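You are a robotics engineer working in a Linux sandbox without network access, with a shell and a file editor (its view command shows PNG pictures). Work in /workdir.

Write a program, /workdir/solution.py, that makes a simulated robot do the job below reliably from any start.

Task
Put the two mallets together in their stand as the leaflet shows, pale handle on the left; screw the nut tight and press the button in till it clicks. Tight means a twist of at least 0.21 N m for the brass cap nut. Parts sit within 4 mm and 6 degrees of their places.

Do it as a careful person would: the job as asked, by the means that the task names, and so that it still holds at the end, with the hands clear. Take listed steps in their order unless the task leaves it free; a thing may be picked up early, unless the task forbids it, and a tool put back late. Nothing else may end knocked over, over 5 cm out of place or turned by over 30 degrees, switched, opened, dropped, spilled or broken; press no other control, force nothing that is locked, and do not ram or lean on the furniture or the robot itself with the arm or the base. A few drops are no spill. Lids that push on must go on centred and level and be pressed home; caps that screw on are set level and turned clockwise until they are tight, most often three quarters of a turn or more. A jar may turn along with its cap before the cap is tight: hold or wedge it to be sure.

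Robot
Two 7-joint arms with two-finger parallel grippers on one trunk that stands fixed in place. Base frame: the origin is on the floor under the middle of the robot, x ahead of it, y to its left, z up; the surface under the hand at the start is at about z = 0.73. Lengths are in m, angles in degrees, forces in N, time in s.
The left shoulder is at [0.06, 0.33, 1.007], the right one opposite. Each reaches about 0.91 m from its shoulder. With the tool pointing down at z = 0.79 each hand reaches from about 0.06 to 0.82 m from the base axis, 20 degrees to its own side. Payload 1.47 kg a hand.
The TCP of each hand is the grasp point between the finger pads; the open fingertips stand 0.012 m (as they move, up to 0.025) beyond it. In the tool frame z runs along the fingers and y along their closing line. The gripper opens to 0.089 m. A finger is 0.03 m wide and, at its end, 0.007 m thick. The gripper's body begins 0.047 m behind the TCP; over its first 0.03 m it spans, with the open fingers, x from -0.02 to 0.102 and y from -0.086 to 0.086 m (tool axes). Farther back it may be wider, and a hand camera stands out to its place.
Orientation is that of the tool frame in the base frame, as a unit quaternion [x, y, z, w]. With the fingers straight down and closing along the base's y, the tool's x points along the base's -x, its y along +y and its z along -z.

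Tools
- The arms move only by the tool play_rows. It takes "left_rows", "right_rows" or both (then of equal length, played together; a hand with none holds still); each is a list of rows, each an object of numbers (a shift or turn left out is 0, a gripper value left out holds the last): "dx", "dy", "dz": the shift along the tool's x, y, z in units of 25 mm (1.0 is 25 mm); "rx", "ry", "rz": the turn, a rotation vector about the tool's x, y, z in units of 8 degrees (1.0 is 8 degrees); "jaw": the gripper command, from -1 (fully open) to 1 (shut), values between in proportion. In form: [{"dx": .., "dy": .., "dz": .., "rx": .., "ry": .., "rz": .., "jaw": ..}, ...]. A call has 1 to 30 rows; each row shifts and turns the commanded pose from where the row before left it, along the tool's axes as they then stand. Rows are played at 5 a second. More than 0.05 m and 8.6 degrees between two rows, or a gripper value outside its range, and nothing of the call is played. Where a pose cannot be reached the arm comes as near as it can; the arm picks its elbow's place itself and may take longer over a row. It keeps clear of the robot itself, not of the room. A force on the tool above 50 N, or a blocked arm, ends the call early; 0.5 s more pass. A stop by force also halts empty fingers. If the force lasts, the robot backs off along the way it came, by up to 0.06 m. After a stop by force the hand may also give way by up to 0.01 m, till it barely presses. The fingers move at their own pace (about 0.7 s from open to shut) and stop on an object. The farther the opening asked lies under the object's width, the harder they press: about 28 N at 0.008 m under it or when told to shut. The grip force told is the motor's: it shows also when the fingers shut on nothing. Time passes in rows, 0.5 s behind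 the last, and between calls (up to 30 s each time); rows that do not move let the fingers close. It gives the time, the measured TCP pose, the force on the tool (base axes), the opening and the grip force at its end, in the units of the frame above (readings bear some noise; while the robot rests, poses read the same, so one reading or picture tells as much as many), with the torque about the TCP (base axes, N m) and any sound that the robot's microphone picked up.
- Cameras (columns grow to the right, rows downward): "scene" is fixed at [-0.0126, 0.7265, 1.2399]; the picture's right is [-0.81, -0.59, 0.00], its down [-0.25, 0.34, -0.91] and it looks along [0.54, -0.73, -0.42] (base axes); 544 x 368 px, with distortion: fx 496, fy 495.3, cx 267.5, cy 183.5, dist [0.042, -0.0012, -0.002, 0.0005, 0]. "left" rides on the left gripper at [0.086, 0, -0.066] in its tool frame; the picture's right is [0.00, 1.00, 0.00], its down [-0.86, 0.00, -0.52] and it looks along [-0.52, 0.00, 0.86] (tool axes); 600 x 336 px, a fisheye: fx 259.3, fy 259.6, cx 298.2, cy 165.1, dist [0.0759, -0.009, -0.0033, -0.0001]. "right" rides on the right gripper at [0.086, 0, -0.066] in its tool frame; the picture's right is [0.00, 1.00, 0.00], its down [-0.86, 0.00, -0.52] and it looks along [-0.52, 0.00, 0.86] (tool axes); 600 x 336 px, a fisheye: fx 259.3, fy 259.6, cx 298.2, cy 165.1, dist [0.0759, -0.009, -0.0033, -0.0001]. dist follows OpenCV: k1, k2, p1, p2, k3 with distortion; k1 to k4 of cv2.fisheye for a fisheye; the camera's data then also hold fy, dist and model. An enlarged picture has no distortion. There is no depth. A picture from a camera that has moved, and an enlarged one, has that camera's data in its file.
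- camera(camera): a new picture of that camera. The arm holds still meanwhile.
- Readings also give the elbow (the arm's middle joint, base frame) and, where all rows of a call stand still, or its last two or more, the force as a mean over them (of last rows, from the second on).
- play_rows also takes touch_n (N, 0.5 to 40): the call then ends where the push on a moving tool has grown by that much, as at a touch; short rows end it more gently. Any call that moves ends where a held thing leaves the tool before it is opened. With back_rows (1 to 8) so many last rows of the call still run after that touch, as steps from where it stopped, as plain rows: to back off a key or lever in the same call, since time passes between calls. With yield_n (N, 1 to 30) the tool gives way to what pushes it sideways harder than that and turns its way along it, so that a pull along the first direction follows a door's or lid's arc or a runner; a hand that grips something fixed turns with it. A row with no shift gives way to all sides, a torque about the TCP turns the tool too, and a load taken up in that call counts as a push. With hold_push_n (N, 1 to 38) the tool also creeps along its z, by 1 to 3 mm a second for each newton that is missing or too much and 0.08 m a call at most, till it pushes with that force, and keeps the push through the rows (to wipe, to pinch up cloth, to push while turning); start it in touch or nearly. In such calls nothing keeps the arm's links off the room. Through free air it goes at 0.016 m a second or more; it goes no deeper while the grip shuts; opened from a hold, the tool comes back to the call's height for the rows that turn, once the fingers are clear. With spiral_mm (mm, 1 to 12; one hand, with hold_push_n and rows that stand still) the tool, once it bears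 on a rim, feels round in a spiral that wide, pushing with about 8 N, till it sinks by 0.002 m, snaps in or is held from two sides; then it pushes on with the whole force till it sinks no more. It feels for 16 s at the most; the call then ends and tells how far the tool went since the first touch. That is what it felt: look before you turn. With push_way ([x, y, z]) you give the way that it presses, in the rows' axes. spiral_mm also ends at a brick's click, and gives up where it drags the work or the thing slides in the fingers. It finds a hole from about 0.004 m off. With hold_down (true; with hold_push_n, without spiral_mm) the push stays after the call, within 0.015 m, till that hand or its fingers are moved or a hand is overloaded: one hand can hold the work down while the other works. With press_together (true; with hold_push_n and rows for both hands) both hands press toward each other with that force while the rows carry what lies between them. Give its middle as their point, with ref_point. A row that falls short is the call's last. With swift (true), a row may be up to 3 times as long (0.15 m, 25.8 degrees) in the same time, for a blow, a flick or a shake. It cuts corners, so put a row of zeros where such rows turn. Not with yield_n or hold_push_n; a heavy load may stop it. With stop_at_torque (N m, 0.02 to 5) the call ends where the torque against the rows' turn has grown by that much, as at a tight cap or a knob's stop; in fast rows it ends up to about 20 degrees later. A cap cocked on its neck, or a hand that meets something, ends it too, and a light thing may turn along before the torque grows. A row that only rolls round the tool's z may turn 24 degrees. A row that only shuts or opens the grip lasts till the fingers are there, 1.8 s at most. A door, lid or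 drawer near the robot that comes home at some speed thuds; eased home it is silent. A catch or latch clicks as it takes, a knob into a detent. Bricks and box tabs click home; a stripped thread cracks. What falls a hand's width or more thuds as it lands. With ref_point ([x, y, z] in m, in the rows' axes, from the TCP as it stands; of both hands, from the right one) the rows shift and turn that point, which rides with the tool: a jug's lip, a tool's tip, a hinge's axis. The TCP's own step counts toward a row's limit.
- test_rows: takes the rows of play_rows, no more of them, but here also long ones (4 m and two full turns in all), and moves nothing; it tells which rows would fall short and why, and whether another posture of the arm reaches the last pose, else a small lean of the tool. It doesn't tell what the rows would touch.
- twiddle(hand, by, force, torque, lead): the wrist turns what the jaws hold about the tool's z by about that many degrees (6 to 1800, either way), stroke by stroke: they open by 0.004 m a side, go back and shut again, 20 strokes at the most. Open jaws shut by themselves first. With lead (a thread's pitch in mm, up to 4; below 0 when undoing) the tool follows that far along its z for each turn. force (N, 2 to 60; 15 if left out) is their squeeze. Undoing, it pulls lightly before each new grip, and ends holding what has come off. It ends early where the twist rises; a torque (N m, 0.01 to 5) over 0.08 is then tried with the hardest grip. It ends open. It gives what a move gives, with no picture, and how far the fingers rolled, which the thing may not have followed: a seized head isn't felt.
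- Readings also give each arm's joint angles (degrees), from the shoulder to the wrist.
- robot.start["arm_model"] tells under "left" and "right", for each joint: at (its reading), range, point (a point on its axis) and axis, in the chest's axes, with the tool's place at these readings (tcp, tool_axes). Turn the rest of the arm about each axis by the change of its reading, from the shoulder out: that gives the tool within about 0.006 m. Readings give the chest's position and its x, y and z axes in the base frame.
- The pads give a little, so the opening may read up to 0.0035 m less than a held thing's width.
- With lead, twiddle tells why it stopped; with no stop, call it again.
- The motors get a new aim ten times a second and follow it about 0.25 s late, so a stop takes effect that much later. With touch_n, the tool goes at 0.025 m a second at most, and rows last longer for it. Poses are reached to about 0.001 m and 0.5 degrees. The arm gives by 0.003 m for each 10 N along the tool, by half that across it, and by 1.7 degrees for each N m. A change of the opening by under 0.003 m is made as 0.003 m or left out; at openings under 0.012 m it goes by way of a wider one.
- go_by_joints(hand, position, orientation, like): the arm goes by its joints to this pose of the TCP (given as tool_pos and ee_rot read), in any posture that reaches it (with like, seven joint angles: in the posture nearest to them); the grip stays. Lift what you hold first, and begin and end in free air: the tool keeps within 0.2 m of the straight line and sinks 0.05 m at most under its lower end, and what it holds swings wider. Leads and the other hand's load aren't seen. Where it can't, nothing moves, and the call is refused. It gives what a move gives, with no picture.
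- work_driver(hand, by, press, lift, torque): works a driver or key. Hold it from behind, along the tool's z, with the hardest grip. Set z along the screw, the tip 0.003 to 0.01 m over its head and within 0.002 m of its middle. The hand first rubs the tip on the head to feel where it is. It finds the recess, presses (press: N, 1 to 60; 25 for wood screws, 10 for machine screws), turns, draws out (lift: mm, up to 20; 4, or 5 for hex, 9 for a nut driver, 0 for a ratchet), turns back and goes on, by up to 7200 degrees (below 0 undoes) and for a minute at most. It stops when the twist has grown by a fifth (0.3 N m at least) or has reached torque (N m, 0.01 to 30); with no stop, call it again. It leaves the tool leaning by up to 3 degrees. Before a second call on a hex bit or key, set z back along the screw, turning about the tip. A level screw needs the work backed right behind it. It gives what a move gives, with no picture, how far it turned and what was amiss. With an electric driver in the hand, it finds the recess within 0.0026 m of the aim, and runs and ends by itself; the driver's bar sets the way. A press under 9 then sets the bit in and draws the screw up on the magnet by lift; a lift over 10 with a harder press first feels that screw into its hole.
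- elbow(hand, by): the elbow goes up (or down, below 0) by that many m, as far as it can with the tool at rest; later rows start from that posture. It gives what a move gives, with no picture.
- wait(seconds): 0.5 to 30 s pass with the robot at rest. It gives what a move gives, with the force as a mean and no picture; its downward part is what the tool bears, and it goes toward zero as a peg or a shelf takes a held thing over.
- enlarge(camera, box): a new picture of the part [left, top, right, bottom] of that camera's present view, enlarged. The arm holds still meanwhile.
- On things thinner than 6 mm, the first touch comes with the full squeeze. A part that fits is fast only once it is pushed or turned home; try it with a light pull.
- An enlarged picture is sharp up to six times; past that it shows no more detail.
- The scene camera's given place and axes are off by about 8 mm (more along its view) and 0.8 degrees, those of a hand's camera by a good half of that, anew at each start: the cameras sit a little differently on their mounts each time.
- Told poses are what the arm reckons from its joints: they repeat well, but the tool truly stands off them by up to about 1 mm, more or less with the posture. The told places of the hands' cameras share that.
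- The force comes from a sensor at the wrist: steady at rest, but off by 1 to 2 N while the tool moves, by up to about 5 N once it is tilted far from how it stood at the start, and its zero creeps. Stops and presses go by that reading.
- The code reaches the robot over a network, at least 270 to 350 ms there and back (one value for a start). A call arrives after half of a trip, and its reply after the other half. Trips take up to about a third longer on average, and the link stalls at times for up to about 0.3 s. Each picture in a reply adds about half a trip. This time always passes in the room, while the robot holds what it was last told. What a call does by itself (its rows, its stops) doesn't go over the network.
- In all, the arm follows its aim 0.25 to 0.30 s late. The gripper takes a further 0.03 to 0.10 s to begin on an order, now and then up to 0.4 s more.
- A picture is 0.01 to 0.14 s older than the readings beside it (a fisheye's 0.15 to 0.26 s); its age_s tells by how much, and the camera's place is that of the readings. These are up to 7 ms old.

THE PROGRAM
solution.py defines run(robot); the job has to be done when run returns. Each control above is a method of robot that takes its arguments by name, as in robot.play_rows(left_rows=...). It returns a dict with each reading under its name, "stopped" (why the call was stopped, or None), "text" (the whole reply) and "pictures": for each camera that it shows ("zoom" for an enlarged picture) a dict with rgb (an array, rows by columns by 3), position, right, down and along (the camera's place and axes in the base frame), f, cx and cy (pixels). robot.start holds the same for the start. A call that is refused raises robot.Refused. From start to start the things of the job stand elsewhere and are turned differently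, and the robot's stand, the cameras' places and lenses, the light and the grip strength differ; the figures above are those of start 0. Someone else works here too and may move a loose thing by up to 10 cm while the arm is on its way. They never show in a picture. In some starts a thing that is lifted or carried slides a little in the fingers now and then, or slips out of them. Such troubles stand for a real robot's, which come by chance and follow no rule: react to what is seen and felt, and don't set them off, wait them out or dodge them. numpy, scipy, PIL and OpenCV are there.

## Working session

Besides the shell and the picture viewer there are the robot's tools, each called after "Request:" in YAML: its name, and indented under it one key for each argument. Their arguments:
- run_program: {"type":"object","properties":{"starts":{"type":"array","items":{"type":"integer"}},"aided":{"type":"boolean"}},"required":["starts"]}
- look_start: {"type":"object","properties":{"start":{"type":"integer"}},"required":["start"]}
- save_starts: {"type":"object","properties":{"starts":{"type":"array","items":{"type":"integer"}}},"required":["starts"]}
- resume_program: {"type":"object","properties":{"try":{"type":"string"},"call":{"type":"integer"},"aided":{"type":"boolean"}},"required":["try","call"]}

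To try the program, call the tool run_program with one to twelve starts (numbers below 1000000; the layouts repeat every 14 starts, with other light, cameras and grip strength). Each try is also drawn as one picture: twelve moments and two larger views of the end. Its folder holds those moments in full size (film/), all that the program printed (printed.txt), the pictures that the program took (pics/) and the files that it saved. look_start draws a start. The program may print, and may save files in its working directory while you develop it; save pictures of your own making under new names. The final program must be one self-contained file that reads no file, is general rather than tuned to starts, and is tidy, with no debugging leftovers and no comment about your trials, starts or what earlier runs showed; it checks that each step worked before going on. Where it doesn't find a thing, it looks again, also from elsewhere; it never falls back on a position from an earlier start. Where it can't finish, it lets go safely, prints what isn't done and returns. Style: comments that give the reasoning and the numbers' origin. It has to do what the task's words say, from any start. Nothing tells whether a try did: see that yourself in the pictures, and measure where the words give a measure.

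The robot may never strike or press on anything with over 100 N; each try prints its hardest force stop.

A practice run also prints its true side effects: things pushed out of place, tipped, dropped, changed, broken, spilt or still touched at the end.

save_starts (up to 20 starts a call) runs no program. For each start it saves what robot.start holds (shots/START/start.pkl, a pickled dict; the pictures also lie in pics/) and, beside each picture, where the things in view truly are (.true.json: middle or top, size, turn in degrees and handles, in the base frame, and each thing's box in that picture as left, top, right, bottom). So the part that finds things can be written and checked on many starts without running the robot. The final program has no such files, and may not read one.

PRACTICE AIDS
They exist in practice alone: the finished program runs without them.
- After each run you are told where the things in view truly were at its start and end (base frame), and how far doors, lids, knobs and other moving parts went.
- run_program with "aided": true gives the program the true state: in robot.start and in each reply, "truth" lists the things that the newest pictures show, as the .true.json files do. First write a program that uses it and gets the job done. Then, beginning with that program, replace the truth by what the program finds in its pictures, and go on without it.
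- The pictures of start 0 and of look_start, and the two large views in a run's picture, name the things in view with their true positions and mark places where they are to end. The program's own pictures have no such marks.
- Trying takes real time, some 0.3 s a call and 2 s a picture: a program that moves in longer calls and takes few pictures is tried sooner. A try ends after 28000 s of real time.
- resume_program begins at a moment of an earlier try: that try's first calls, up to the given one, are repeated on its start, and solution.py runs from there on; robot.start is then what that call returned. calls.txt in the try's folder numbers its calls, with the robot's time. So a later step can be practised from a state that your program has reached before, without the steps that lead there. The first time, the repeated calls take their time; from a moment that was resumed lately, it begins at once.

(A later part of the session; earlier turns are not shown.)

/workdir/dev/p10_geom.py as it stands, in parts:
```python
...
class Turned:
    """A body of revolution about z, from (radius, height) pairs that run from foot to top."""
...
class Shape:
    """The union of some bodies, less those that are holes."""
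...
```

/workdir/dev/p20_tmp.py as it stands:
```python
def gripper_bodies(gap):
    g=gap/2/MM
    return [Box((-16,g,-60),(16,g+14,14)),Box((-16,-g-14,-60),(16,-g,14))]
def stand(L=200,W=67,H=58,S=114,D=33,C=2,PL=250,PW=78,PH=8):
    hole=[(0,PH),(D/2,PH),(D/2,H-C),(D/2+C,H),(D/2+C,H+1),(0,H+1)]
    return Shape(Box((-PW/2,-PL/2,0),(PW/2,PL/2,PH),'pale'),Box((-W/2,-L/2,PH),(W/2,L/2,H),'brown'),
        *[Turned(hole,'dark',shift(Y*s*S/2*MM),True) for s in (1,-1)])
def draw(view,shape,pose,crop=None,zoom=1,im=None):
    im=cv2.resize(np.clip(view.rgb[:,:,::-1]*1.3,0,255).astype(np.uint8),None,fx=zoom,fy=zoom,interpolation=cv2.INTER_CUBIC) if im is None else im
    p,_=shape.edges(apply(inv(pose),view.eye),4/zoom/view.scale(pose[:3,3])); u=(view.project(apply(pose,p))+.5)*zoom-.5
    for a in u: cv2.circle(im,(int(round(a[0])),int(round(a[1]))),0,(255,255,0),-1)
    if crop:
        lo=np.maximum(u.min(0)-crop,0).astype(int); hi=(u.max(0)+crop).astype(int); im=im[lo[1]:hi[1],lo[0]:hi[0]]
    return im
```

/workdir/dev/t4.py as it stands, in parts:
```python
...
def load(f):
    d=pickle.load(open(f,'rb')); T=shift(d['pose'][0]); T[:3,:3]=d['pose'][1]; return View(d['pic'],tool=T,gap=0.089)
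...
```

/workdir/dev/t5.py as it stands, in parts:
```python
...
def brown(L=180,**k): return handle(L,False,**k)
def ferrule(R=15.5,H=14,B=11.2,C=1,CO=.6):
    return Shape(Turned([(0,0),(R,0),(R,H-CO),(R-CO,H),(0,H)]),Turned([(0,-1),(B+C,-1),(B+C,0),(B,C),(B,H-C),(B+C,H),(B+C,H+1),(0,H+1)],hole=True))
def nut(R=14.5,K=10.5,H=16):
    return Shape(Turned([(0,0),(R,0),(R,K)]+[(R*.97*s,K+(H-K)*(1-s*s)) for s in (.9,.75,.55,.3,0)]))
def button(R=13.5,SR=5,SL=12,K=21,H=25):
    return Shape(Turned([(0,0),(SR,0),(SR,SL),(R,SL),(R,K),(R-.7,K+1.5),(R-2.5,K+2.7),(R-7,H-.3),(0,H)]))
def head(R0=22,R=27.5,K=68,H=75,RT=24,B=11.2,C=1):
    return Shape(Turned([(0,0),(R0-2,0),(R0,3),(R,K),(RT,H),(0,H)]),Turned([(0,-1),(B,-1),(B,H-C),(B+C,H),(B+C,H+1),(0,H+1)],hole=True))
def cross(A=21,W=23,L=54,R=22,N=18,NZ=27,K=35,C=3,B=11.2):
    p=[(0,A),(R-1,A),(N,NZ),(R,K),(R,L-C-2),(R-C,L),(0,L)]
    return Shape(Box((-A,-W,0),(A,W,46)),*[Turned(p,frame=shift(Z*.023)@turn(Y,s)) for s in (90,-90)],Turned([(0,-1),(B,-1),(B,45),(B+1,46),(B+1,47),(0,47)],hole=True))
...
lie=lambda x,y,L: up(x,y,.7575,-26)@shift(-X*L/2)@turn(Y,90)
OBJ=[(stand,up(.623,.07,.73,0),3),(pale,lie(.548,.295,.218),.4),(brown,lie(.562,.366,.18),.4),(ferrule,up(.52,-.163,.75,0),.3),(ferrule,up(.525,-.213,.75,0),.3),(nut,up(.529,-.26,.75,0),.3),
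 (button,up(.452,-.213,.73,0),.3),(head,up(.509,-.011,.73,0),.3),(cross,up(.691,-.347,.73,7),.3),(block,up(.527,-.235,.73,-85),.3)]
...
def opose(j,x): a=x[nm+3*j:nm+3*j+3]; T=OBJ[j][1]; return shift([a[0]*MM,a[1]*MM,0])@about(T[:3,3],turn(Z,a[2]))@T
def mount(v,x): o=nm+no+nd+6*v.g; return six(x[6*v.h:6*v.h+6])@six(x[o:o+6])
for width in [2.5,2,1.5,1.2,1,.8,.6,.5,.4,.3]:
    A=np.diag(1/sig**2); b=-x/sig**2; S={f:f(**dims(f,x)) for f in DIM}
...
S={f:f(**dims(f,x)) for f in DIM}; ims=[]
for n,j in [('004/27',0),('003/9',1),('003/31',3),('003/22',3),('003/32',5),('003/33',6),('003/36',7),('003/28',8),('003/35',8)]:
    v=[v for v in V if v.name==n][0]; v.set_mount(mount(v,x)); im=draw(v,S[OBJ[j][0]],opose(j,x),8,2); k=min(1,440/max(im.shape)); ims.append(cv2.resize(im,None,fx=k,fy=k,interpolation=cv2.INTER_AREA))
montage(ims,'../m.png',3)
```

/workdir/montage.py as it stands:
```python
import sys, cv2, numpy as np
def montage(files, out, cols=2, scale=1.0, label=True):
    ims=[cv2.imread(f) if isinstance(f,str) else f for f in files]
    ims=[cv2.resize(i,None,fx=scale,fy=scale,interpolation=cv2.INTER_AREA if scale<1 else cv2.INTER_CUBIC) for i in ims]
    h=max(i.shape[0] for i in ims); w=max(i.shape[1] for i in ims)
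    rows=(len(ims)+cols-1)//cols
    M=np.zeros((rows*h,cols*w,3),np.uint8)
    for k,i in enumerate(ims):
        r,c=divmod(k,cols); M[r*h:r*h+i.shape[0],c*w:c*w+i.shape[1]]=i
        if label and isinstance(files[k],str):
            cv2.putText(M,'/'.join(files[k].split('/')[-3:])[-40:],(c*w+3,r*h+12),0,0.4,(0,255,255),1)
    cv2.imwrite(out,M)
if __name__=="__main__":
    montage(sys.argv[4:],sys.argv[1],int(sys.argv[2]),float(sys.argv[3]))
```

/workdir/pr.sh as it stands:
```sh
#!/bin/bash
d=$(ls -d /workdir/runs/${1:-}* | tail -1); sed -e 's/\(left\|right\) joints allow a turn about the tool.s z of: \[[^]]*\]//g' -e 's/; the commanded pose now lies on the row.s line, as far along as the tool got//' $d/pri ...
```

```bash
cd /workdir; ./pr.sh 012 | cut -c1-330 | head -92; ls runs/012_start0/pics | grep zoom.png; python3 montage.py m.png 4 0.55 $(ls runs/012_start0/pics/*zoom.png)
```

```text
   T pale studded handle [0.626, 0.129, 0.849] -110.0 0 [0.74, 0.958]
   T dark tapered head [0.626, 0.129, 0.912] -10.0 0 [0.874, 0.949]
   T brass cap nut [0.627, 0.129, 0.959] -90.0 0 [0.951, 0.968]
3 move left [0.626  0.129  0.9765] err [-0.2 -0.6  0.5] 0.29 F [0.1, 0.4, 0.2] M [-0.06, 0.03, 0.01] gap 0.0444 
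4 left [0.6267, 0.1286, 0.9754] [0.965, -0.261, 0.001, -0.004] F [-0.2, 0.6, 0.3] M [-0.1, -0.03, 0.0] gap 0.0444 0.0 fingers rolled: 540.0 | strokes: 5
4 right [0.6165, 0.1268, 0.8303] [0.762, 0.17, 0.609, -0.138] F [0.5, 1.0, 1.9] M [-0.07, 0.4, 0.15] gap 0.0276 27.6 fingers rolled: 540.0 | strokes: 5
376.4 None [13.7, 26.0, 8.0, 81.2, -4.2, 73.0, -8.2]
   T pale studded handle [0.626, 0.129, 0.849] -110.0 1 [0.74, 0.959]
   T dark tapered head [0.627, 0.129, 0.912] -10.0 1 [0.874, 0.95]
   T brass cap nut [0.627, 0.129, 0.958] 90.0 1 [0.95, 0.966]
6 move left [0.626  0.129  0.9765] err [-0.7 -0.1 -0.1] 0.54 F [0.0, 0.7, 0.4] M [-0.09, 0.0, 0.01] gap 0.0444 
7 left [0.6262, 0.1284, 0.9761] [0.987, -0.161, 0.0, -0.001] F [-0.2, 0.2, 0.0] M [-0.03, -0.03, 0.01] gap 0.0444 0.0 fingers rolled: 163.0 | strokes: 4 | stopped: the twist at the wrist rose to the torque asked for
7 right [0.6166, 0.1269, 0.8304] [0.762, 0.171, 0.609, -0.139] F [0.7, 1.4, 1.7] M [-0.03, 0.35, 0.13] gap 0.0269 27.7 fingers rolled: 163.0 | strokes: 4 | stopped: the twist at the wrist rose to the torque asked for
402.2 the twist at the wrist rose to the torque asked for [14.7, 26.0, 6.5, 81.0, -3.1, 73.3, 2.8]
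   T pale studded handle [0.626, 0.129, 0.85] -114.0 1 [0.741, 0.96]
   T dark tapered head [0.627, 0.129, 0.913] -14.0 1 [0.875, 0.951]
   T brass cap nut [0.627, 0.129, 0.958] -79.0 1 [0.95, 0.966]
9 zoom scene [133, 106, 223, 167]
10 move left [0.626  0.129  0.9765] err [ 0.   0.6 -0.1] 0.31 F [0.0, 0.6, -0.1] M [-0.09, 0.0, 0.0] gap 0.0444 
11 grip left 0 -> 0.03 27.4 F [-0.5, 0.4, 0.0] 
11 left [0.626, 0.1295, 0.9767] [0.966, -0.257, 0.0, -0.001] F [-0.5, 0.4, 0.0] M [-0.17, 0.02, -0.08] gap 0.03 27.4 
11 right [0.6167, 0.127, 0.8302] [0.762, 0.171, 0.609, -0.138] F [1.6, 2.6, 2.1] M [0.08, 0.39, 0.25] gap 0.0269 27.8 
12 left [0.6262, 0.1296, 0.9767] [0.959, -0.282, 0.0, 0.0] F [-0.2, 0.2, 0.1] M [-0.15, 0.04, 0.2] gap 0.03 28.1 
     R [0.0, 0.33, -0.05] 0.0269
13 left [0.6262, 0.1296, 0.9767] [0.952, -0.307, 0.001, 0.001] F [-0.5, 0.0, -0.1] M [-0.05, -0.04, 0.21] gap 0.03 27.6 
     R [-0.03, 0.4, -0.07] 0.0269
14 left [0.6263, 0.1297, 0.9767] [0.942, -0.336, 0.0, 0.002] F [-0.2, -0.2, 0.1] M [-0.04, 0.01, 0.15] gap 0.0295 28.0 
     R [-0.02, 0.37, -0.01] 0.0269
15 left [0.6263, 0.1296, 0.9767] [0.933, -0.361, 0.0, 0.002] F [-0.3, -0.2, 0.1] M [-0.02, -0.02, 0.1] gap 0.0295 28.1 
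     R [-0.01, 0.39, 0.04] 0.0269
16 left [0.6261, 0.1294, 0.9766] [0.92, -0.391, 0.002, 0.001] F [-0.2, 0.3, 0.0] M [0.0, -0.06, 0.01] gap 0.0293 27.9 
     R [-0.09, 0.42, 0.13] 0.0269
17 left [0.6262, 0.1296, 0.9767] [0.911, -0.413, 0.001, 0.0] F [0.2, 0.2, -0.1] M [-0.05, -0.03, 0.2] gap 0.0288 27.7 
     R [-0.11, 0.4, -0.06] 0.0269
18 left [0.626, 0.1296, 0.9766] [0.9, -0.436, 0.001, 0.0] F [0.5, 1.0, 1.2] M [-0.05, -0.05, 0.31] gap 0.0293 28.2 
     R [0.08, 0.28, -0.14] 0.0271
19 left [0.6258, 0.1296, 0.9765] [0.888, -0.46, 0.001, 0.0] F [0.0, 0.6, 0.7] M [-0.07, -0.01, 0.32] gap 0.0293 28.0 
     R [0.02, 0.4, -0.17] 0.0271
   T pale studded handle [0.626, 0.129, 0.85] -118.0 1 [0.741, 0.959]
   T dark tapered head [0.627, 0.129, 0.912] -18.0 1 [0.875, 0.95]
   T brass cap nut [0.627, 0.129, 0.958] -83.0 1 [0.95, 0.966]
21 grip left 0.05 -> 0.0497 0.0 F [0.1, 0.3, 0.0] 
22 move left [0.6257 0.1293 1.0762] err [-0.2 -0.8  0.1] 0.11 F [0.0, 0.3, -0.3] M [-0.05, 0.0, 0.01] gap 0.0497 
23 grip right 0.06 -> 0.06 0.0 F [1.6, -0.4, 2.2] 
   T pale studded handle [0.625, 0.13, 0.847] -116.0 0 [0.738, 0.956]
   T dark tapered head [0.625, 0.13, 0.909] -16.0 0 [0.872, 0.947]
   T brass cap nut [0.625, 0.13, 0.955] -81.0 0 [0.947, 0.963]
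25 move right [0.5463 0.0931 0.8487] err [-0.3855 -0.6908 -0.3458] 0.15 F [1.8, -0.2, 2.4] M [-0.16, 0.41, 0.11] gap 0.06 
26 move right [0.5022 0.0722 0.9795] err [0.6486 0.6899 0.3755] 0.16 F [2.1, -0.2, 1.8] M [-0.13, 0.34, 0.13] gap 0.06 
27 gj left [0.35 0.3  1.05] err [ 0.1 -0.1  0. ] 0.17 dt 2.8 [4.3, -55.8, 2.5, 151.8, -0.1, 64.0, 6.0] [  5. -56.   2. 152.  -0.  64.   6.] 
28 gj right [ 0.4  -0.3   1.05] err [ 0.  -0.1  0.2] 0.18 dt 4.1 [3.6, -43.8, 2.1, 146.3, -0.5, 57.8, 5.4] [  4. -44.   2. 146.  -1.  58.   6.] 
   T pale studded handle [0.625, 0.13, 0.847] -116.0 0 [0.738, 0.956]
   T dark tapered head [0.625, 0.13, 0.909] -16.0 0 [0.872, 0.947]
   T brown bored handle [0.625, 0.01, 0.828] -115.0 0 [0.738, 0.918]
   T brass cap nut [0.625, 0.13, 0.955] -81.0 0 [0.947, 0.963]
30 gj right [ 0.6895 -0.3472  0.9088] err [ 0.9413 -0.0107  0.3044] 0.15 dt 2.9 [-2.7, 23.7, 0.7, 100.1, 3.0, 41.3, -11.1] [ -4.  24.   2. 100.   2.  41. -11.] 
31 grip right 0.065 -> 0.0653 0.1 F [0.7, 1.1, 0.6] 
33 move right [ 0.6895 -0.3472  0.7588] err [-0.9587 -0.0107  0.1044] 0.15 F [0.6, 1.0, 0.6] M [-0.14, 0.12, -0.03] gap 0.0653 
34 grip right 0 -> 0.0461 28.0 F [0.7, 0.8, 0.8] 
35 move right [ 0.6886 -0.3468  1.0289] err [-0.9 -0.8 -0.3] 0.24 F [0.6, 0.8, -1.2] M [-0.12, 0.11, -0.02] gap 0.0461 
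36 gj right [0.6245 0.0076 1.0169] err [-0.409  -1.1423 -0.6   ] 0.29 dt 2.9 [17.2, 32.5, 13.9, 67.8, 5.8, 73.1, -62.7] [ 18.  33.  13.  67.   6.  74. -63.] 
38 move right [0.6245 0.0076 0.9619] err [-0.209   0.5577  0.1   ] 0.44 F [0.9, 1.0, -1.0] M [-0.15, 0.14, 0.03] gap 0.0461 
   T pale cross head [0.625, 0.009, 0.956] -90.0 0 [0.933, 0.979]
41 move right [0.6245 0.0086 0.9519] err [-0.009  -0.0423  0.4   ] 0.23 F [1.0, 0.8, -1.1] M [-0.13, 0.17, 0.04] gap 0.0461 
   T pale cross head [0.625, 0.01, 0.946] -90.0 0 [0.923, 0.969]
43 zoom right [148, 203, 448, 336]
44 move right [0.6245 0.0086 0.8919] err [-0.409   0.4577  9.3   ] 0.41 F [0.8, 0.8, 0.0] M [-0.14, 0.15, 0.03] gap 0.0461  | stopped in row 13 (right hand): the force on the tool changed by as much as was asked
   T pale cross head [0.625, 0.01, 0.895] -90.0 0 [0.872, 0.918]
46 grip right 0.065 -> 0.0648 0.0 F [1.0, 0.9, 0.4] 
47 move right [0.6241 0.0091 1.0012] err [ 0.4 -0.5 -0.8] 0.58 F [1.0, 0.9, 0.1] M [-0.12, 0.16, 0.04] gap 0.0648 
   T brown bored handle [0.625, 0.01, 0.828] -115.0 0 [0.738, 0.918]
   T pale cross head [0.625, 0.01, 0.895] -90.0 0 [0.872, 0.918]
49 zoom right [199, 131, 399, 243]
50 move right [ 0.5241 -0.1409  1.0312] err [-0.6  1.2  1.2] 0.34 F [0.9, 0.6, 0.4] M [-0.09, 0.15, 0.03] gap 0.0648 
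51 gj right [ 0.452  -0.213   0.9693] err [0.6    0.1    0.0294] 0.26 dt 2.8 [14.8, -11.3, 1.7, 128.7, 0.2, 62.6, 11.5] [ 16. -11.   1. 129.   0.  63.  11.] 
52 grip right 0.042 -> 0.0415 0.0 F [0.7, 1.3, 0.8] 
54 move right [ 0.452  -0.213   0.7693] err [ 0.2    -0.1     0.8294] 0.18 F [0.5, 1.1, 0.3] M [-0.17, 0.09, -0.01] gap 0.0415 
55 grip right 0 -> 0.0276 27.8 F [0.6, 1.0, 0.3] 
56 move right [ 0.4522 -0.2129  1.0402] err [-1.2 -0.3 -0.1] 0.27 F [0.2, 1.2, 0.6] M [-0.18, 0.03, 0.0] gap 0.0276 
57 gj right [0.6251 0.0102 1.0282] err [0.3111 0.5948 0.5   ] 0.14 dt 2.7 [29.1, 46.7, 5.3, 38.7, -4.0, 94.8, -12.5] [ 30.  46.   2.  40.  -1.  94. -14.] 
59 move right [0.6251 0.0102 0.9682] err [-0.1889  0.7948 -0.6   ] 0.31 F [0.5, 1.1, 0.4] M [-0.16, 0.1, 0.01] gap 0.0276 
   T dark wooden button [0.625, 0.009, 0.94] 109.0 0 [0.928, 0.953]
62 move right [0.6251 0.0112 0.9622] err [ 0.1111 -0.8052  0.7   ] 0.12 F [0.4, 0.9, 0.2] M [-0.12, 0.07, 0.0] gap 0.0276 
   T dark wooden button [0.625, 0.009, 0.935] 109.0 0 [0.923, 0.948]
64 zoom right [196, 164, 396, 276]
65 move right [0.6251 0.0112 0.9432] err [0.8111 0.5948 8.4   ] 0.26 F [0.7, 1.3, -2.2] M [-0.18, 0.11, 0.0] gap 0.0276  | stopped in row 6 (right hand): the force on the tool changed by as much as was asked
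   T brown bored handle [0.625, 0.01, 0.829] -115.0 0 [0.739, 0.919]
   T dark wooden button [0.625, 0.01, 0.925] 109.0 0 [0.913, 0.938]
67 grip right 0.04 -> 0.0396 0.0 F [0.6, 1.1, 0.3] 
68 move right [0.6258 0.0116 0.9938] err [-1.2  0.7 -1.1] 0.36 F [0.4, 1.2, 0.5] M [-0.18, 0.07, 0.01] gap 0.0396 
   T brown bored handle [0.626, 0.01, 0.828] -114.0 0 [0.738, 0.918]
   T dark wooden button [0.626, 0.01, 0.924] 110.0 0 [0.912, 0.937]
158_zoom.png
192_zoom.png
198_zoom.png
213_zoom.png
219_zoom.png
233_zoom.png
```

View /workdir/m.png

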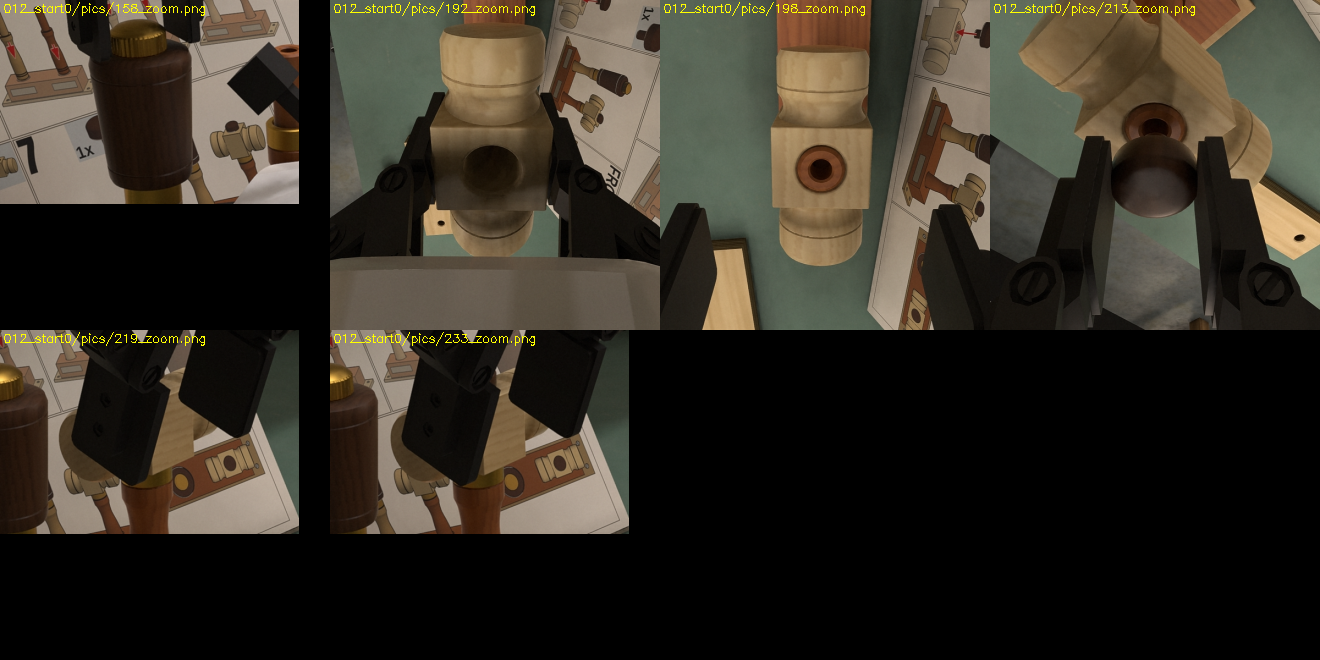

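Request:
save_starts:
  starts: [14,15,16,17,18,19,20,21,22,23,24,25,26,27]

```text
shots/14: start.pkl, pics/000_scene.true.json, pics/000_right.true.json, pics/000_left.true.json
shots/15: start.pkl, pics/000_scene.true.json, pics/000_right.true.json, pics/000_left.true.json
shots/16: start.pkl, pics/000_scene.true.json, pics/000_right.true.json, pics/000_left.true.json
shots/17: start.pkl, pics/000_scene.true.json, pics/000_right.true.json, pics/000_left.true.json
shots/18: start.pkl, pics/000_scene.true.json, pics/000_right.true.json, pics/000_left.true.json
shots/19: start.pkl, pics/000_scene.true.json, pics/000_right.true.json, pics/000_left.true.json
shots/20: start.pkl, pics/000_scene.true.json, pics/000_right.true.json, pics/000_left.true.json
shots/21: start.pkl, pics/000_scene.true.json, pics/000_right.true.json, pics/000_left.true.json
shots/22: start.pkl, pics/000_scene.true.json, pics/000_right.true.json, pics/000_left.true.json
shots/23: start.pkl, pics/000_scene.true.json, pics/000_right.true.json, pics/000_left.true.json
shots/24: start.pkl, pics/000_scene.true.json, pics/000_right.true.json, pics/000_left.true.json
shots/25: start.pkl, pics/000_scene.true.json, pics/000_right.true.json, pics/000_left.true.json
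shots/26: start.pkl, pics/000_scene.true.json, pics/000_right.true.json, pics/000_left.true.json
shots/27: start.pkl, pics/000_scene.true.json, pics/000_right.true.json, pics/000_left.true.json
```

```bash
cd /workdir; python3 - <<'EOF'
import json,pickle,glob,numpy as np
l=pickle.load(open('runs/012_start0/log.pkl','rb'))[1]
for n,k,r in l:
    if 'snap' in r['text']: print({a:b for a,b in r.items() if a not in('truth','text')})
    if n=='twiddle': print([a for a in r if not a.startswith(('left','right'))])
print(json.load(open('shots/0/pics/000_scene.true.json'))['things'][0])
for s in range(28):
    try: st=pickle.load(open(f'shots/{s}/start.pkl','rb'))
    except Exception as e: continue
    T={}
    for c in('scene','left','right'):
        for t in json.load(open(f'shots/{s}/pics/000_{c}.true.json'))['things']: T[t['name']]=t
    print(s,st['left_tool_pos'],st['right_tool_pos'],st['chest position'],[ (T[k]['centre'],T[k]['foot_top_z']) for k in ('fittings block',) if k in T], T['mallet leaflet']['size'] if 'mallet leaflet' in T else '')
EOF
```

```text
['stopped', 'text', 'time_s', 'chest position', 'chest axes', 'fingers rolled', 'strokes', 'truth']
['stopped', 'text', 'time_s', 'chest position', 'chest axes', 'fingers rolled', 'strokes', 'truth']
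{'stopped': None, 'time_s': 505.9, 'left_tool_pos': [0.3495, 0.2999, 1.05], 'left_ee_rot': [0.985, -0.002, 0.174, -0.001], 'left_wrist_force': [-0.3, 0.1, 0.5], 'left_mean force': [-0.29, 0.08, 0.45], 'left_moment': [0.0, -0.02, 0.02], 'left_finger_gap': 0.0497, 'left_gripper_force': 0.1, 'left_joint angles': [4.3, -55.8, 2.5, 151.8, -0.1, 64.0, 5.9], 'left_elbow': [-0.152, 0.344, 1.2148], 'right_tool_pos': [0.6275, 0.0124, 0.9538], 'right_ee_rot': [0.924, 0.383, 0.007, -0.002], 'right_wrist_force': [-0.5, 0.1, 15.7], 'right_mean force': [-0.64, -0.06, 12.6], 'right_moment': [-0.26, 0.22, 0.01], 'right_finger_gap': 0.0, 'right_gripper_force': 22.1, 'right_joint angles': [29.6, 41.3, 2.6, 60.4, -1.7, 77.6, -13.2], 'right_elbow': [0.2611, -0.2129, 1.193], "right joints allow a turn about the tool's z of": [200.0, -170.0], 'chest position': [-0.0002, 0.0001, 1.007], 'chest axes': [[1.0, 0.0, 0.0004], [0.0, 1.0, 0.0], [-0.0004, 0.0, 1.0]], 'heard': 'snap'}
{'name': 'pale studded handle', 'centre': [0.548, 0.295, 0.758], 'size': [0.031, 0.031, 0.218], 'yaw': -116.0, 'tilt': 90, 'foot_top_z': [0.742, 0.773], 'box': [125, 234, 176, 313]}
0 [0.4363, 0.1535, 1.0204] [0.4179, -0.1976, 1.0718] [0.0001, 0.0001, 1.007] [([0.527, -0.235, 0.74], [0.73, 0.75])] [0.42, 0.193, 0.265]
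1 [0.4423, 0.1356, 1.0583] [0.3694, -0.1296, 1.0844] [0.0001, 0.0002, 1.0072] [([0.522, -0.199, 0.74], [0.73, 0.75])] 
2 [0.4231, 0.1879, 1.0432] [0.4251, -0.1829, 1.0782] [-0.0001, 0.0, 1.0071] [([0.609, -0.242, 0.74], [0.73, 0.75])] 
3 [0.4498, 0.109, 1.0355] [0.4343, -0.3113, 1.0177] [0.0, -0.0001, 1.0068] [([0.529, -0.204, 0.74], [0.73, 0.75])] 
4 [0.4252, 0.1829, 1.0165] [0.4743, -0.271, 1.0133] [0.0001, 0.0, 1.0069] [([0.591, -0.187, 0.74], [0.73, 0.75])] 
5 [0.4314, 0.1683, 1.0221] [0.4709, -0.2558, 1.0187] [0.0001, -0.0001, 1.007] [([0.653, -0.292, 0.74], [0.73, 0.75])] 
6 [0.4361, 0.1552, 1.0443] [0.4013, -0.2296, 1.0821] [-0.0001, -0.0, 1.0071] [([0.598, -0.28, 0.74], [0.73, 0.75])] 
7 [0.4214, 0.1914, 1.0085] [0.3602, -0.1534, 1.0869] [-0.0001, 0.0001, 1.007] [([0.479, -0.128, 0.74], [0.73, 0.75])] 
8 [0.4408, 0.285, 0.9947] [0.4532, -0.0939, 1.0085] [0.0001, -0.0001, 1.0071] [([0.565, -0.076, 0.74], [0.73, 0.75])] 
9 [0.4447, 0.1289, 0.9933] [0.4571, -0.3039, 1.0197] [0.0, 0.0, 1.007] [([0.454, -0.274, 0.74], [0.73, 0.75])] [0.42, 0.193, 0.265]
10 [0.4154, 0.2036, 1.0886] [0.3618, -0.1512, 1.0873] [0.0, -0.0001, 1.0068] [([0.439, -0.038, 0.74], [0.73, 0.75])] [0.42, 0.193, 0.265]
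11 [0.4099, 0.2147, 1.093] [0.4348, -0.1575, 0.9937] [-0.0003, 0.0001, 1.007] [([0.547, -0.126, 0.74], [0.73, 0.75])] 
12 [0.4322, 0.2957, 1.0475] [0.4904, -0.1051, 1.0539] [-0.0, 0.0001, 1.0071] [([0.577, -0.133, 0.74], [0.73, 0.75])] 
13 [0.4584, 0.2323, 1.0133] [0.4273, -0.1792, 1.058] [0.0001, -0.0001, 1.0071] [([0.503, -0.207, 0.74], [0.73, 0.75])] [0.42, 0.193, 0.265]
14 [0.3753, 0.1106, 1.0925] [0.4886, -0.269, 0.9932] [0.0, 0.0, 1.007] [([0.527, -0.235, 0.74], [0.73, 0.75])] [0.42, 0.193, 0.265]
15 [0.4292, 0.1738, 1.0462] [0.4301, -0.1717, 1.0187] [-0.0, 0.0001, 1.0069] [([0.522, -0.199, 0.74], [0.73, 0.75])] 
16 [0.3753, 0.1122, 1.0787] [0.5874, -0.2375, 0.9912] [0.0, -0.0001, 1.007] [([0.609, -0.242, 0.74], [0.73, 0.75])] [0.42, 0.193, 0.265]
17 [0.4477, 0.1172, 1.0429] [0.3822, -0.2609, 1.0747] [0.0001, -0.0001, 1.007] [([0.529, -0.204, 0.74], [0.73, 0.75])] 
18 [0.4333, 0.1634, 1.0652] [0.4122, -0.2114, 1.022] [0.0, -0.0, 1.0069] [([0.591, -0.187, 0.74], [0.73, 0.75])] 
19 [0.4509, 0.1043, 1.055] [0.428, -0.1771, 1.0738] [-0.0001, 0.0, 1.007] [([0.653, -0.292, 0.74], [0.73, 0.75])] 
20 [0.4377, 0.1499, 1.0086] [0.4207, -0.2969, 1.0083] [0.0001, 0.0001, 1.007] [([0.598, -0.28, 0.74], [0.73, 0.75])] 
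21 [0.42, 0.1942, 1.0519] [0.5013, -0.1863, 0.9873] [0.0002, -0.0, 1.007] [([0.479, -0.128, 0.74], [0.73, 0.75])] 
22 [0.3957, 0.2916, 1.0667] [0.4381, -0.149, 0.988] [-0.0001, 0.0001, 1.0069] [([0.565, -0.076, 0.74], [0.73, 0.75])] 
23 [0.4868, 0.0925, 1.0833] [0.4137, -0.206, 1.0765] [0.0, 0.0, 1.0068] [([0.454, -0.274, 0.74], [0.73, 0.75])] [0.42, 0.193, 0.265]
24 [0.4019, 0.2301, 1.0651] [0.4286, -0.1725, 1.07] [0.0001, 0.0, 1.007] [([0.439, -0.038, 0.74], [0.73, 0.75])] [0.42, 0.193, 0.265]
25 [0.4793, 0.2358, 0.9989] [0.4563, -0.6603, 1.0893] [0.0001, -0.0002, 1.007] [] 
26 [0.4558, 0.3059, 1.0038] [0.4506, -0.1073, 1.012] [-0.0001, -0.0, 1.0071] [([0.577, -0.133, 0.74], [0.73, 0.75])] 
27 [0.4876, 0.2188, 1.0039] [0.4442, -0.1297, 1.0172] [-0.0001, -0.0001, 1.0071] [([0.503, -0.207, 0.74], [0.73, 0.75])] [0.42, 0.193, 0.265]
```

```bash
cd /workdir; cat > dev/lay.py <<'EOF'
import json,numpy as np,cv2
def layout(L):
    out=[]
    for s in (L,L+14):
        for c in('scene','left','right'):
            for t in json.load(open(f'/workdir/shots/{s}/pics/000_{c}.true.json'))['things']:
                if not any(o['name']==t['name'] and np.allclose(o['centre'],t['centre'],atol=.004) for o in out): out.append(t)
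    return out
if __name__=='__main__':
    import sys; sys.path.insert(0,'/workdir'); from montage import montage
    ims=[]; names=set()
    for L in range(14):
        im=np.full((200,440,3),255,np.uint8); px=lambda p:(int((0.55-p[1])*330),int((0.95-p[0])*330))
        for t in layout(L):
            names.add((t['name'],tuple(t['size'])))
            a=np.radians(t['yaw']); s=t['size'][:2] if t['tilt']<45 else [t['size'][0],t['size'][2]]
            R=np.array([[np.cos(a),-np.sin(a)],[np.sin(a),np.cos(a)]])
            P=[px(np.array(t['centre'][:2])+R@(np.array(k)*s/2)) for k in((1,1),(1,-1),(-1,-1),(-1,1))]
            n=t['name']; col=(0,160,255) if 'brass' in n else (0,0,0) if 'dark' in n and 'segm' not in n else (255,0,0) if 'cross' in n else (0,0,255) if 'handle' in n and 'cradle' not in n else (150,150,150)
            cv2.polylines(im,[np.array(P)],True,col,1)
        cv2.putText(im,str(L),(5,15),0,.5,(0,0,0)); cv2.rectangle(im,(0,0),(439,199),(0,0,0)); ims.append(im)
    montage(ims,'/workdir/m.png',3); print(sorted(names))
EOF
cd dev; python3 lay.py
```

```text
[('brass cap nut', (0.029, 0.029, 0.016)), ('brass ferrule', (0.031, 0.031, 0.014)), ('brown bored handle', (0.031, 0.031, 0.18)), ('clear press plate', (0.153, 0.153, 0.024)), ('dark segment', (0.04, 0.026, 0.022)), ('dark tapered head', (0.055, 0.055, 0.075)), ('dark wooden button', (0.027, 0.027, 0.025)), ('fittings block', (0.19, 0.06, 0.02)), ('handle cradle', (0.118, 0.1, 0.022)), ('long pale square blank', (0.29, 0.057, 0.057)), ('mallet leaflet', (0.42, 0.193, 0.265)), ('pale cross head', (0.108, 0.046, 0.046)), ('pale segment', (0.04, 0.026, 0.022)), ('pale studded handle', (0.031, 0.031, 0.218)), ('red segment', (0.04, 0.026, 0.022))]
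```

View /workdir/m.png

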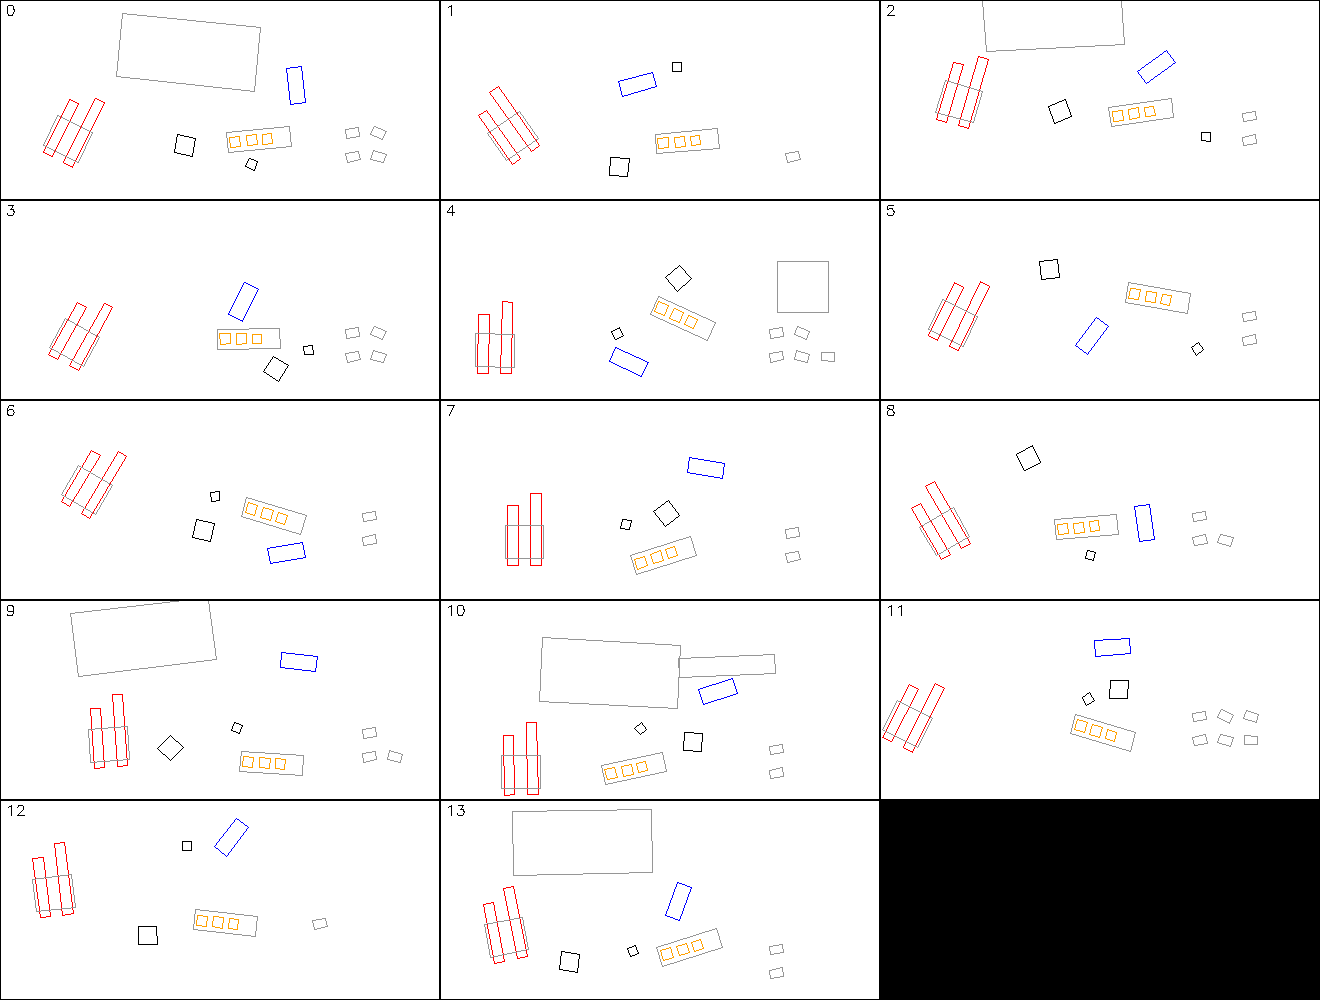

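```bash
cd /workdir/dev; sed -i 's/^def stand(.*/def stand(L=210,W=70,H=52,D=33.6,C=2,PL=260,PW=80,PH=8):\n    S=120/' p20_tmp.py; cat p10_geom.py p20_tmp.py p30_view.py > v.py; sed -i 's/(stand,up(.623,.07,.73,0),3)/(stand,up(.625,.07,.73,0),.3)/; s/x\[:12\]=\[.*\]/x[:12]=[-4,-2,-7,.1,.4,.6,1.5,-3.3,-3.5,.3,0,-.2]/' t5.py; time python3 t5.py
```

```text
2.5 0.784 [-2.71 -1.34 -8.39  0.21  0.13  0.64  1.56 -2.45 -3.79  0.43 -0.1  -0.12]
2 0.841 [-2.53 -1.86 -8.64  0.1   0.09  0.65  1.63 -2.38 -3.98  0.44 -0.14 -0.11]
1.5 0.837 [-2.71 -2.08 -8.67  0.05  0.12  0.65  1.54 -2.45 -3.98  0.42 -0.12 -0.11]
1.2 0.829 [-2.96 -2.4  -9.    0.    0.18  0.63  1.48 -2.51 -4.13  0.42 -0.11 -0.1 ]
1 0.813 [-2.88 -2.38 -8.77  0.    0.16  0.64  1.57 -2.54 -3.96  0.41 -0.12 -0.1 ]
0.8 0.794 [-2.69 -2.45 -8.58 -0.01  0.12  0.64  1.55 -2.6  -3.81  0.4  -0.11 -0.1 ]
0.6 0.78 [-2.52 -2.68 -8.45 -0.06  0.09  0.65  1.51 -2.67 -3.75  0.39 -0.11 -0.1 ]
0.5 0.771 [-2.48 -2.86 -8.4  -0.1   0.08  0.67  1.5  -2.74 -3.73  0.38 -0.11 -0.09]
0.4 0.759 [-2.38 -2.92 -8.23 -0.11  0.06  0.68  1.56 -2.81 -3.62  0.37 -0.12 -0.1 ]
0.3 0.74 [-2.34 -2.94 -8.2  -0.12  0.05  0.68  1.66 -2.87 -3.61  0.36 -0.14 -0.09]
stand {'L': 209.6, 'W': 69.9, 'H': 49.9, 'D': 32.9, 'C': 1.8, 'PL': 259.0, 'PW': 79.4, 'PH': 7.6}
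pale {'L': 208.1, 'R': 16.0, 'T': 11.0, 'SH': 120.5, 'WR': 12.1, 'WZ': 89.0, 'C': 109.3, 'BC': 2.9, 'BR': 11.5, 'TC': 0.8, 'SR': 3.9, 'SL': 9.9}
brown {'L': 180.1, 'R': 16.0, 'T': 11.0, 'SH': 120.3, 'WR': 12.1, 'WZ': 89.1, 'C': 109.3, 'BC': 2.7, 'BR': 11.6, 'TC': 0.7, 'SR': 3.8, 'SL': 10.3}
ferrule {'R': 15.3, 'H': 13.1, 'B': 12.2, 'C': 0.0, 'CO': 0.0}
nut {'R': 15.0, 'K': 10.6, 'H': 17.8}
button {'R': 13.9, 'SR': 4.6, 'SL': 13.3, 'K': 21.4, 'H': 25.1}
head {'R0': 22.8, 'R': 27.5, 'K': 68.1, 'H': 72.9, 'RT': 26.5, 'B': 13.3, 'C': -2.5}
cross {'A': 19.8, 'W': 22.8, 'L': 53.1, 'R': 22.5, 'N': 18.3, 'NZ': 23.5, 'K': 33.0, 'C': 2.0, 'B': 11.0}
block {}
[[625.0, 69.3, 730.0], [450.5, 342.9, 757.5], [481.5, 405.7, 757.5], [520.2, -163.6, 750.0], [525.0, -213.5, 750.0], [529.4, -260.1, 750.0], [451.7, -213.4, 730.0], [509.3, -11.3, 730.0], [690.9, -347.6, 730.0], [527.1, -235.1, 730.0]] [ 0.01 -0.72 -0.14  0.44  0.15 -0.33  0.4   0.27 -0.31  0.18 -0.57  0.   -0.02 -0.47 -0.    0.42 -0.13 -0.   -0.29 -0.38 -0.    0.28 -0.31 -0.   -0.08 -0.56  0.07  0.08
 -0.11  0.4 ]
[0.85 0.55 0.55 0.07 0.08 0.03]
real	0m18.195s
user	0m17.759s
sys	0m0.600s
```

View /workdir/m.png

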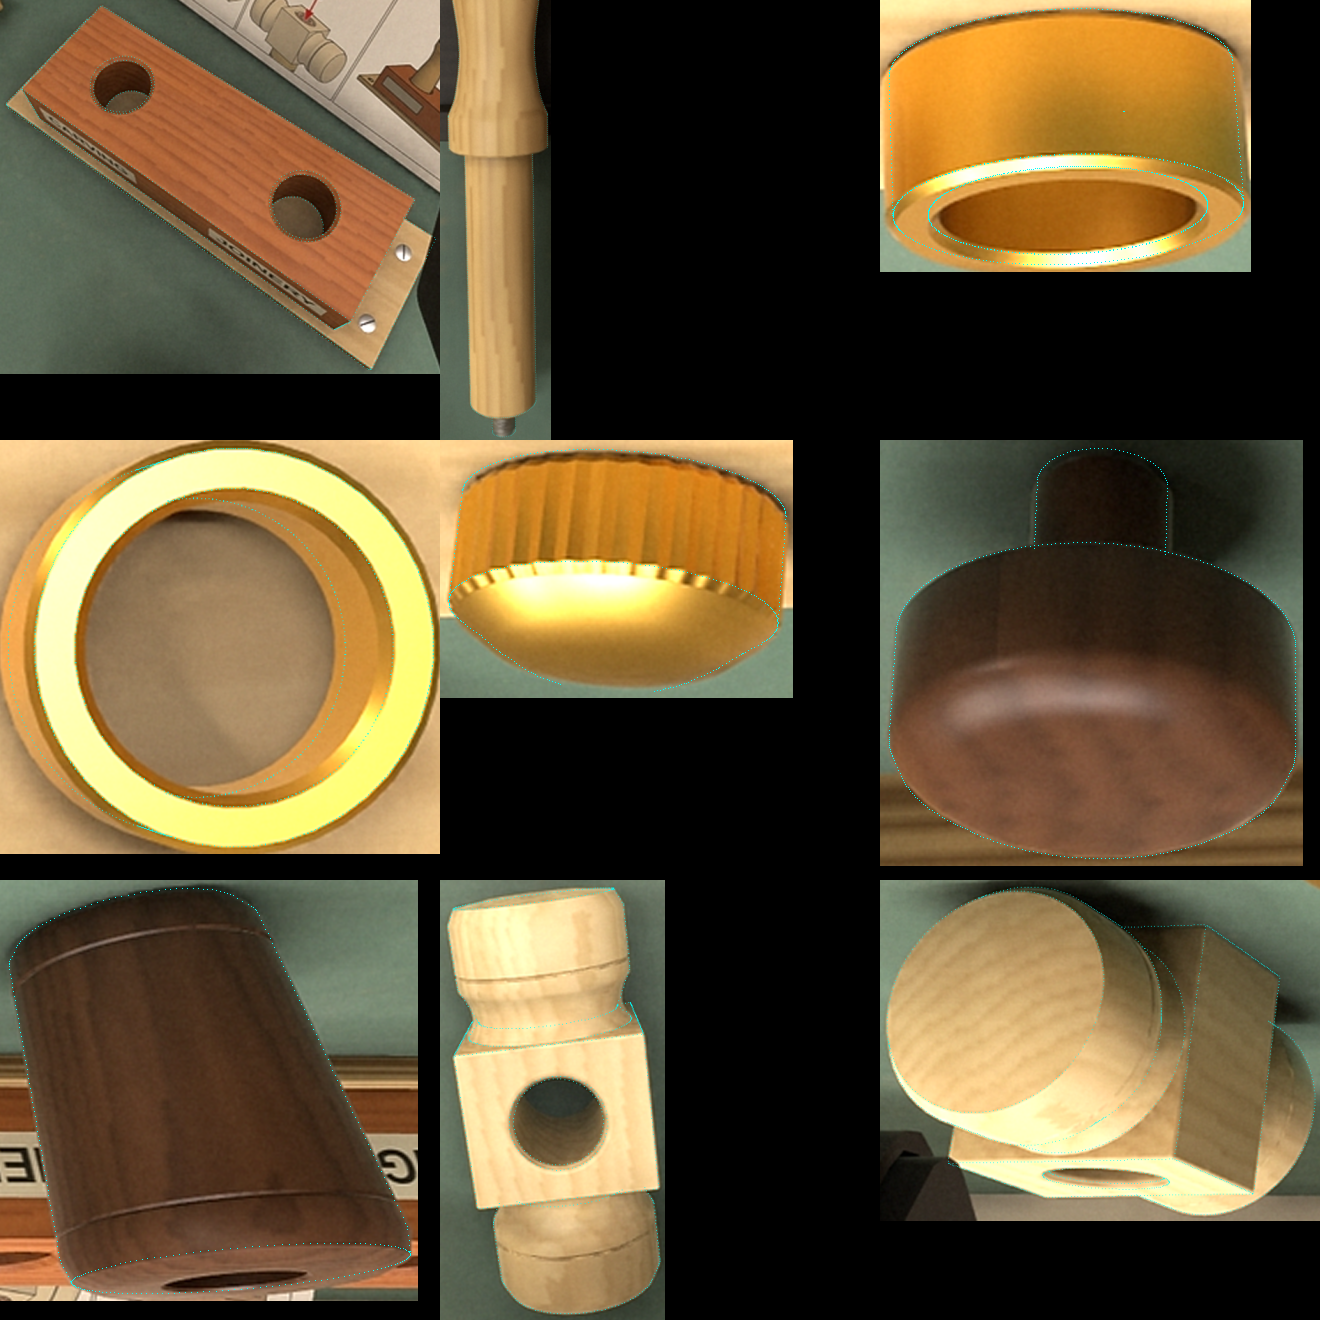

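```bash
cd /workdir/dev; python3 - <<'EOF'
s=open('t5.py').read()
s=s.replace("def ferrule(R=15.5,H=14,B=11.2,C=1,CO=.6):\n    return Shape(Turned([(0,0),(R,0),(R,H-CO),(R-CO,H),(0,H)])","def ferrule(R=15.7,B=11.4,C=.8,CO=.8):\n    H=14\n    return Shape(Turned([(0,0),(R-CO,0),(R,CO),(R,H-CO),(R-CO,H),(0,H)])")
s=s.replace("def head(R0=22,R=27.5,K=68,H=75,RT=24,B=11.2,C=1):\n","def head(R0=22.8,R=27.5,K=68,RT=24,B=11.5,R2=26.8):\n    H=75;C=.8\n").replace("(R,K),(RT,H)","(R,K),(R2,72.5),(RT,H)")
s=s.replace("def cross(A=21,W=23,L=54,R=22,N=18,NZ=27,K=35,C=3,B=11.2):\n    p=[(0,A),(R-1,A),(N,NZ),(R,K),(R,L-C-2),(R-C,L),(0,L)]","def cross(A=20,W=23,L=54,R=22.5,N=18,NZ=25,K=33,C=2.5,B=11.3,C2=4):\n    p=[(0,A),(N+1.5,A),(N,NZ),(R,K),(R,L-C2),(R-C,L),(0,L)]")
s=s.replace("def nut(R=14.5,K=10.5,H=16):","def nut(R=15,K=10.5,H=16.5,D=14.3):").replace("(R*.97*s,K+(H-K)*(1-s*s)) for s in (.9,.75,.55,.3,0)","(D*s,K+(H-K)*(1-s*s)) for s in (.999,.85,.7,.5,.25,0)")
s=s.replace("[2.5,2,1.5,1.2,1,.8,.6,.5,.4,.3]","[1,1,.8,.6,.5,.4,.3,.25,.25]").replace("[-4,-2,-7,.1,.4,.6,1.5,-3.3,-3.5,.3,0,-.2]","[-2.3,-2.9,-8.2,-.1,.05,.68,1.66,-2.9,-3.6,.36,-.14,-.1]").replace("[3]*nd","[1]*nd")
s=s.replace("[('004/27',0),('003/9',1),('003/31',3),('003/22',3),('003/32',5),('003/33',6),('003/36',7),('003/28',8),('003/35',8)]","[('003/31',3),('003/22',3),('003/32',5),('003/36',7),('003/35',8)]")
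s=s.replace("montage(ims,'../m.png',3)","v=[v for v in V if v.name=='004/27'][0]; im=draw(v,S[stand],opose(0,x),8,5); h,w=im.shape[:2]; ims.append(im[int(h*.42):int(h*.42)+400,int(w*.58):int(w*.58)+440])\nmontage(ims,'../m.png',3)")
open('t5.py','w').write(s)
EOF
sed -i 's/H=52,D=33.6,C=2/H=50,D=33,C=1.5/' p20_tmp.py; cat p10_geom.py p20_tmp.py p30_view.py > v.py; python3 t5.py | tail -13
```

```text
0.25 0.748 [-2.3  -3.09 -8.41 -0.14  0.05  0.67  2.09 -2.96 -3.67  0.33 -0.22 -0.08]
stand {'L': 209.7, 'W': 70.0, 'H': 49.8, 'D': 33.0, 'C': 1.8, 'PL': 259.3, 'PW': 79.5, 'PH': 7.6}
pale {'L': 208.2, 'R': 16.0, 'T': 11.1, 'SH': 120.5, 'WR': 12.1, 'WZ': 89.3, 'C': 109.5, 'BC': 3.4, 'BR': 11.0, 'TC': 0.8, 'SR': 3.9, 'SL': 9.9}
brown {'L': 180.3, 'R': 16.0, 'T': 11.1, 'SH': 120.0, 'WR': 12.1, 'WZ': 89.4, 'C': 109.5, 'BC': 3.5, 'BR': 10.9, 'TC': 0.8, 'SR': 3.5, 'SL': 10.0}
ferrule {'R': 16.0, 'B': 11.2, 'C': 1.0, 'CO': 0.8}
nut {'R': 15.1, 'K': 10.5, 'H': 17.3, 'D': 15.0}
button {'R': 13.9, 'SR': 4.9, 'SL': 13.1, 'K': 21.3, 'H': 25.0}
head {'R0': 22.8, 'R': 27.5, 'K': 68.4, 'RT': 24.9, 'B': 11.1, 'R2': 26.5}
cross {'A': 19.8, 'W': 22.9, 'L': 53.1, 'R': 22.4, 'N': 17.3, 'NZ': 23.5, 'K': 32.5, 'C': 1.9, 'B': 11.0, 'C2': 3.9}
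block {}
[[625.0, 69.2, 730.0], [450.4, 343.0, 757.5], [481.4, 405.9, 757.5], [520.3, -163.4, 750.0], [525.0, -213.1, 750.0], [529.4, -259.9, 750.0], [451.6, -213.1, 730.0], [509.1, -11.5, 730.0], [691.2, -347.7, 730.0], [527.0, -235.1, 730.0]] [ 0.02 -0.76 -0.14  0.33  0.27 -0.32  0.26  0.42 -0.3   0.28 -0.36  0.   -0.03 -0.08 -0.    0.37  0.1  -0.   -0.38 -0.08 -0.    0.07 -0.47 -0.    0.24 -0.68  0.08  0.01
 -0.1   0.34]
[0.84 0.57 0.55 0.06 0.08 0.04]
```

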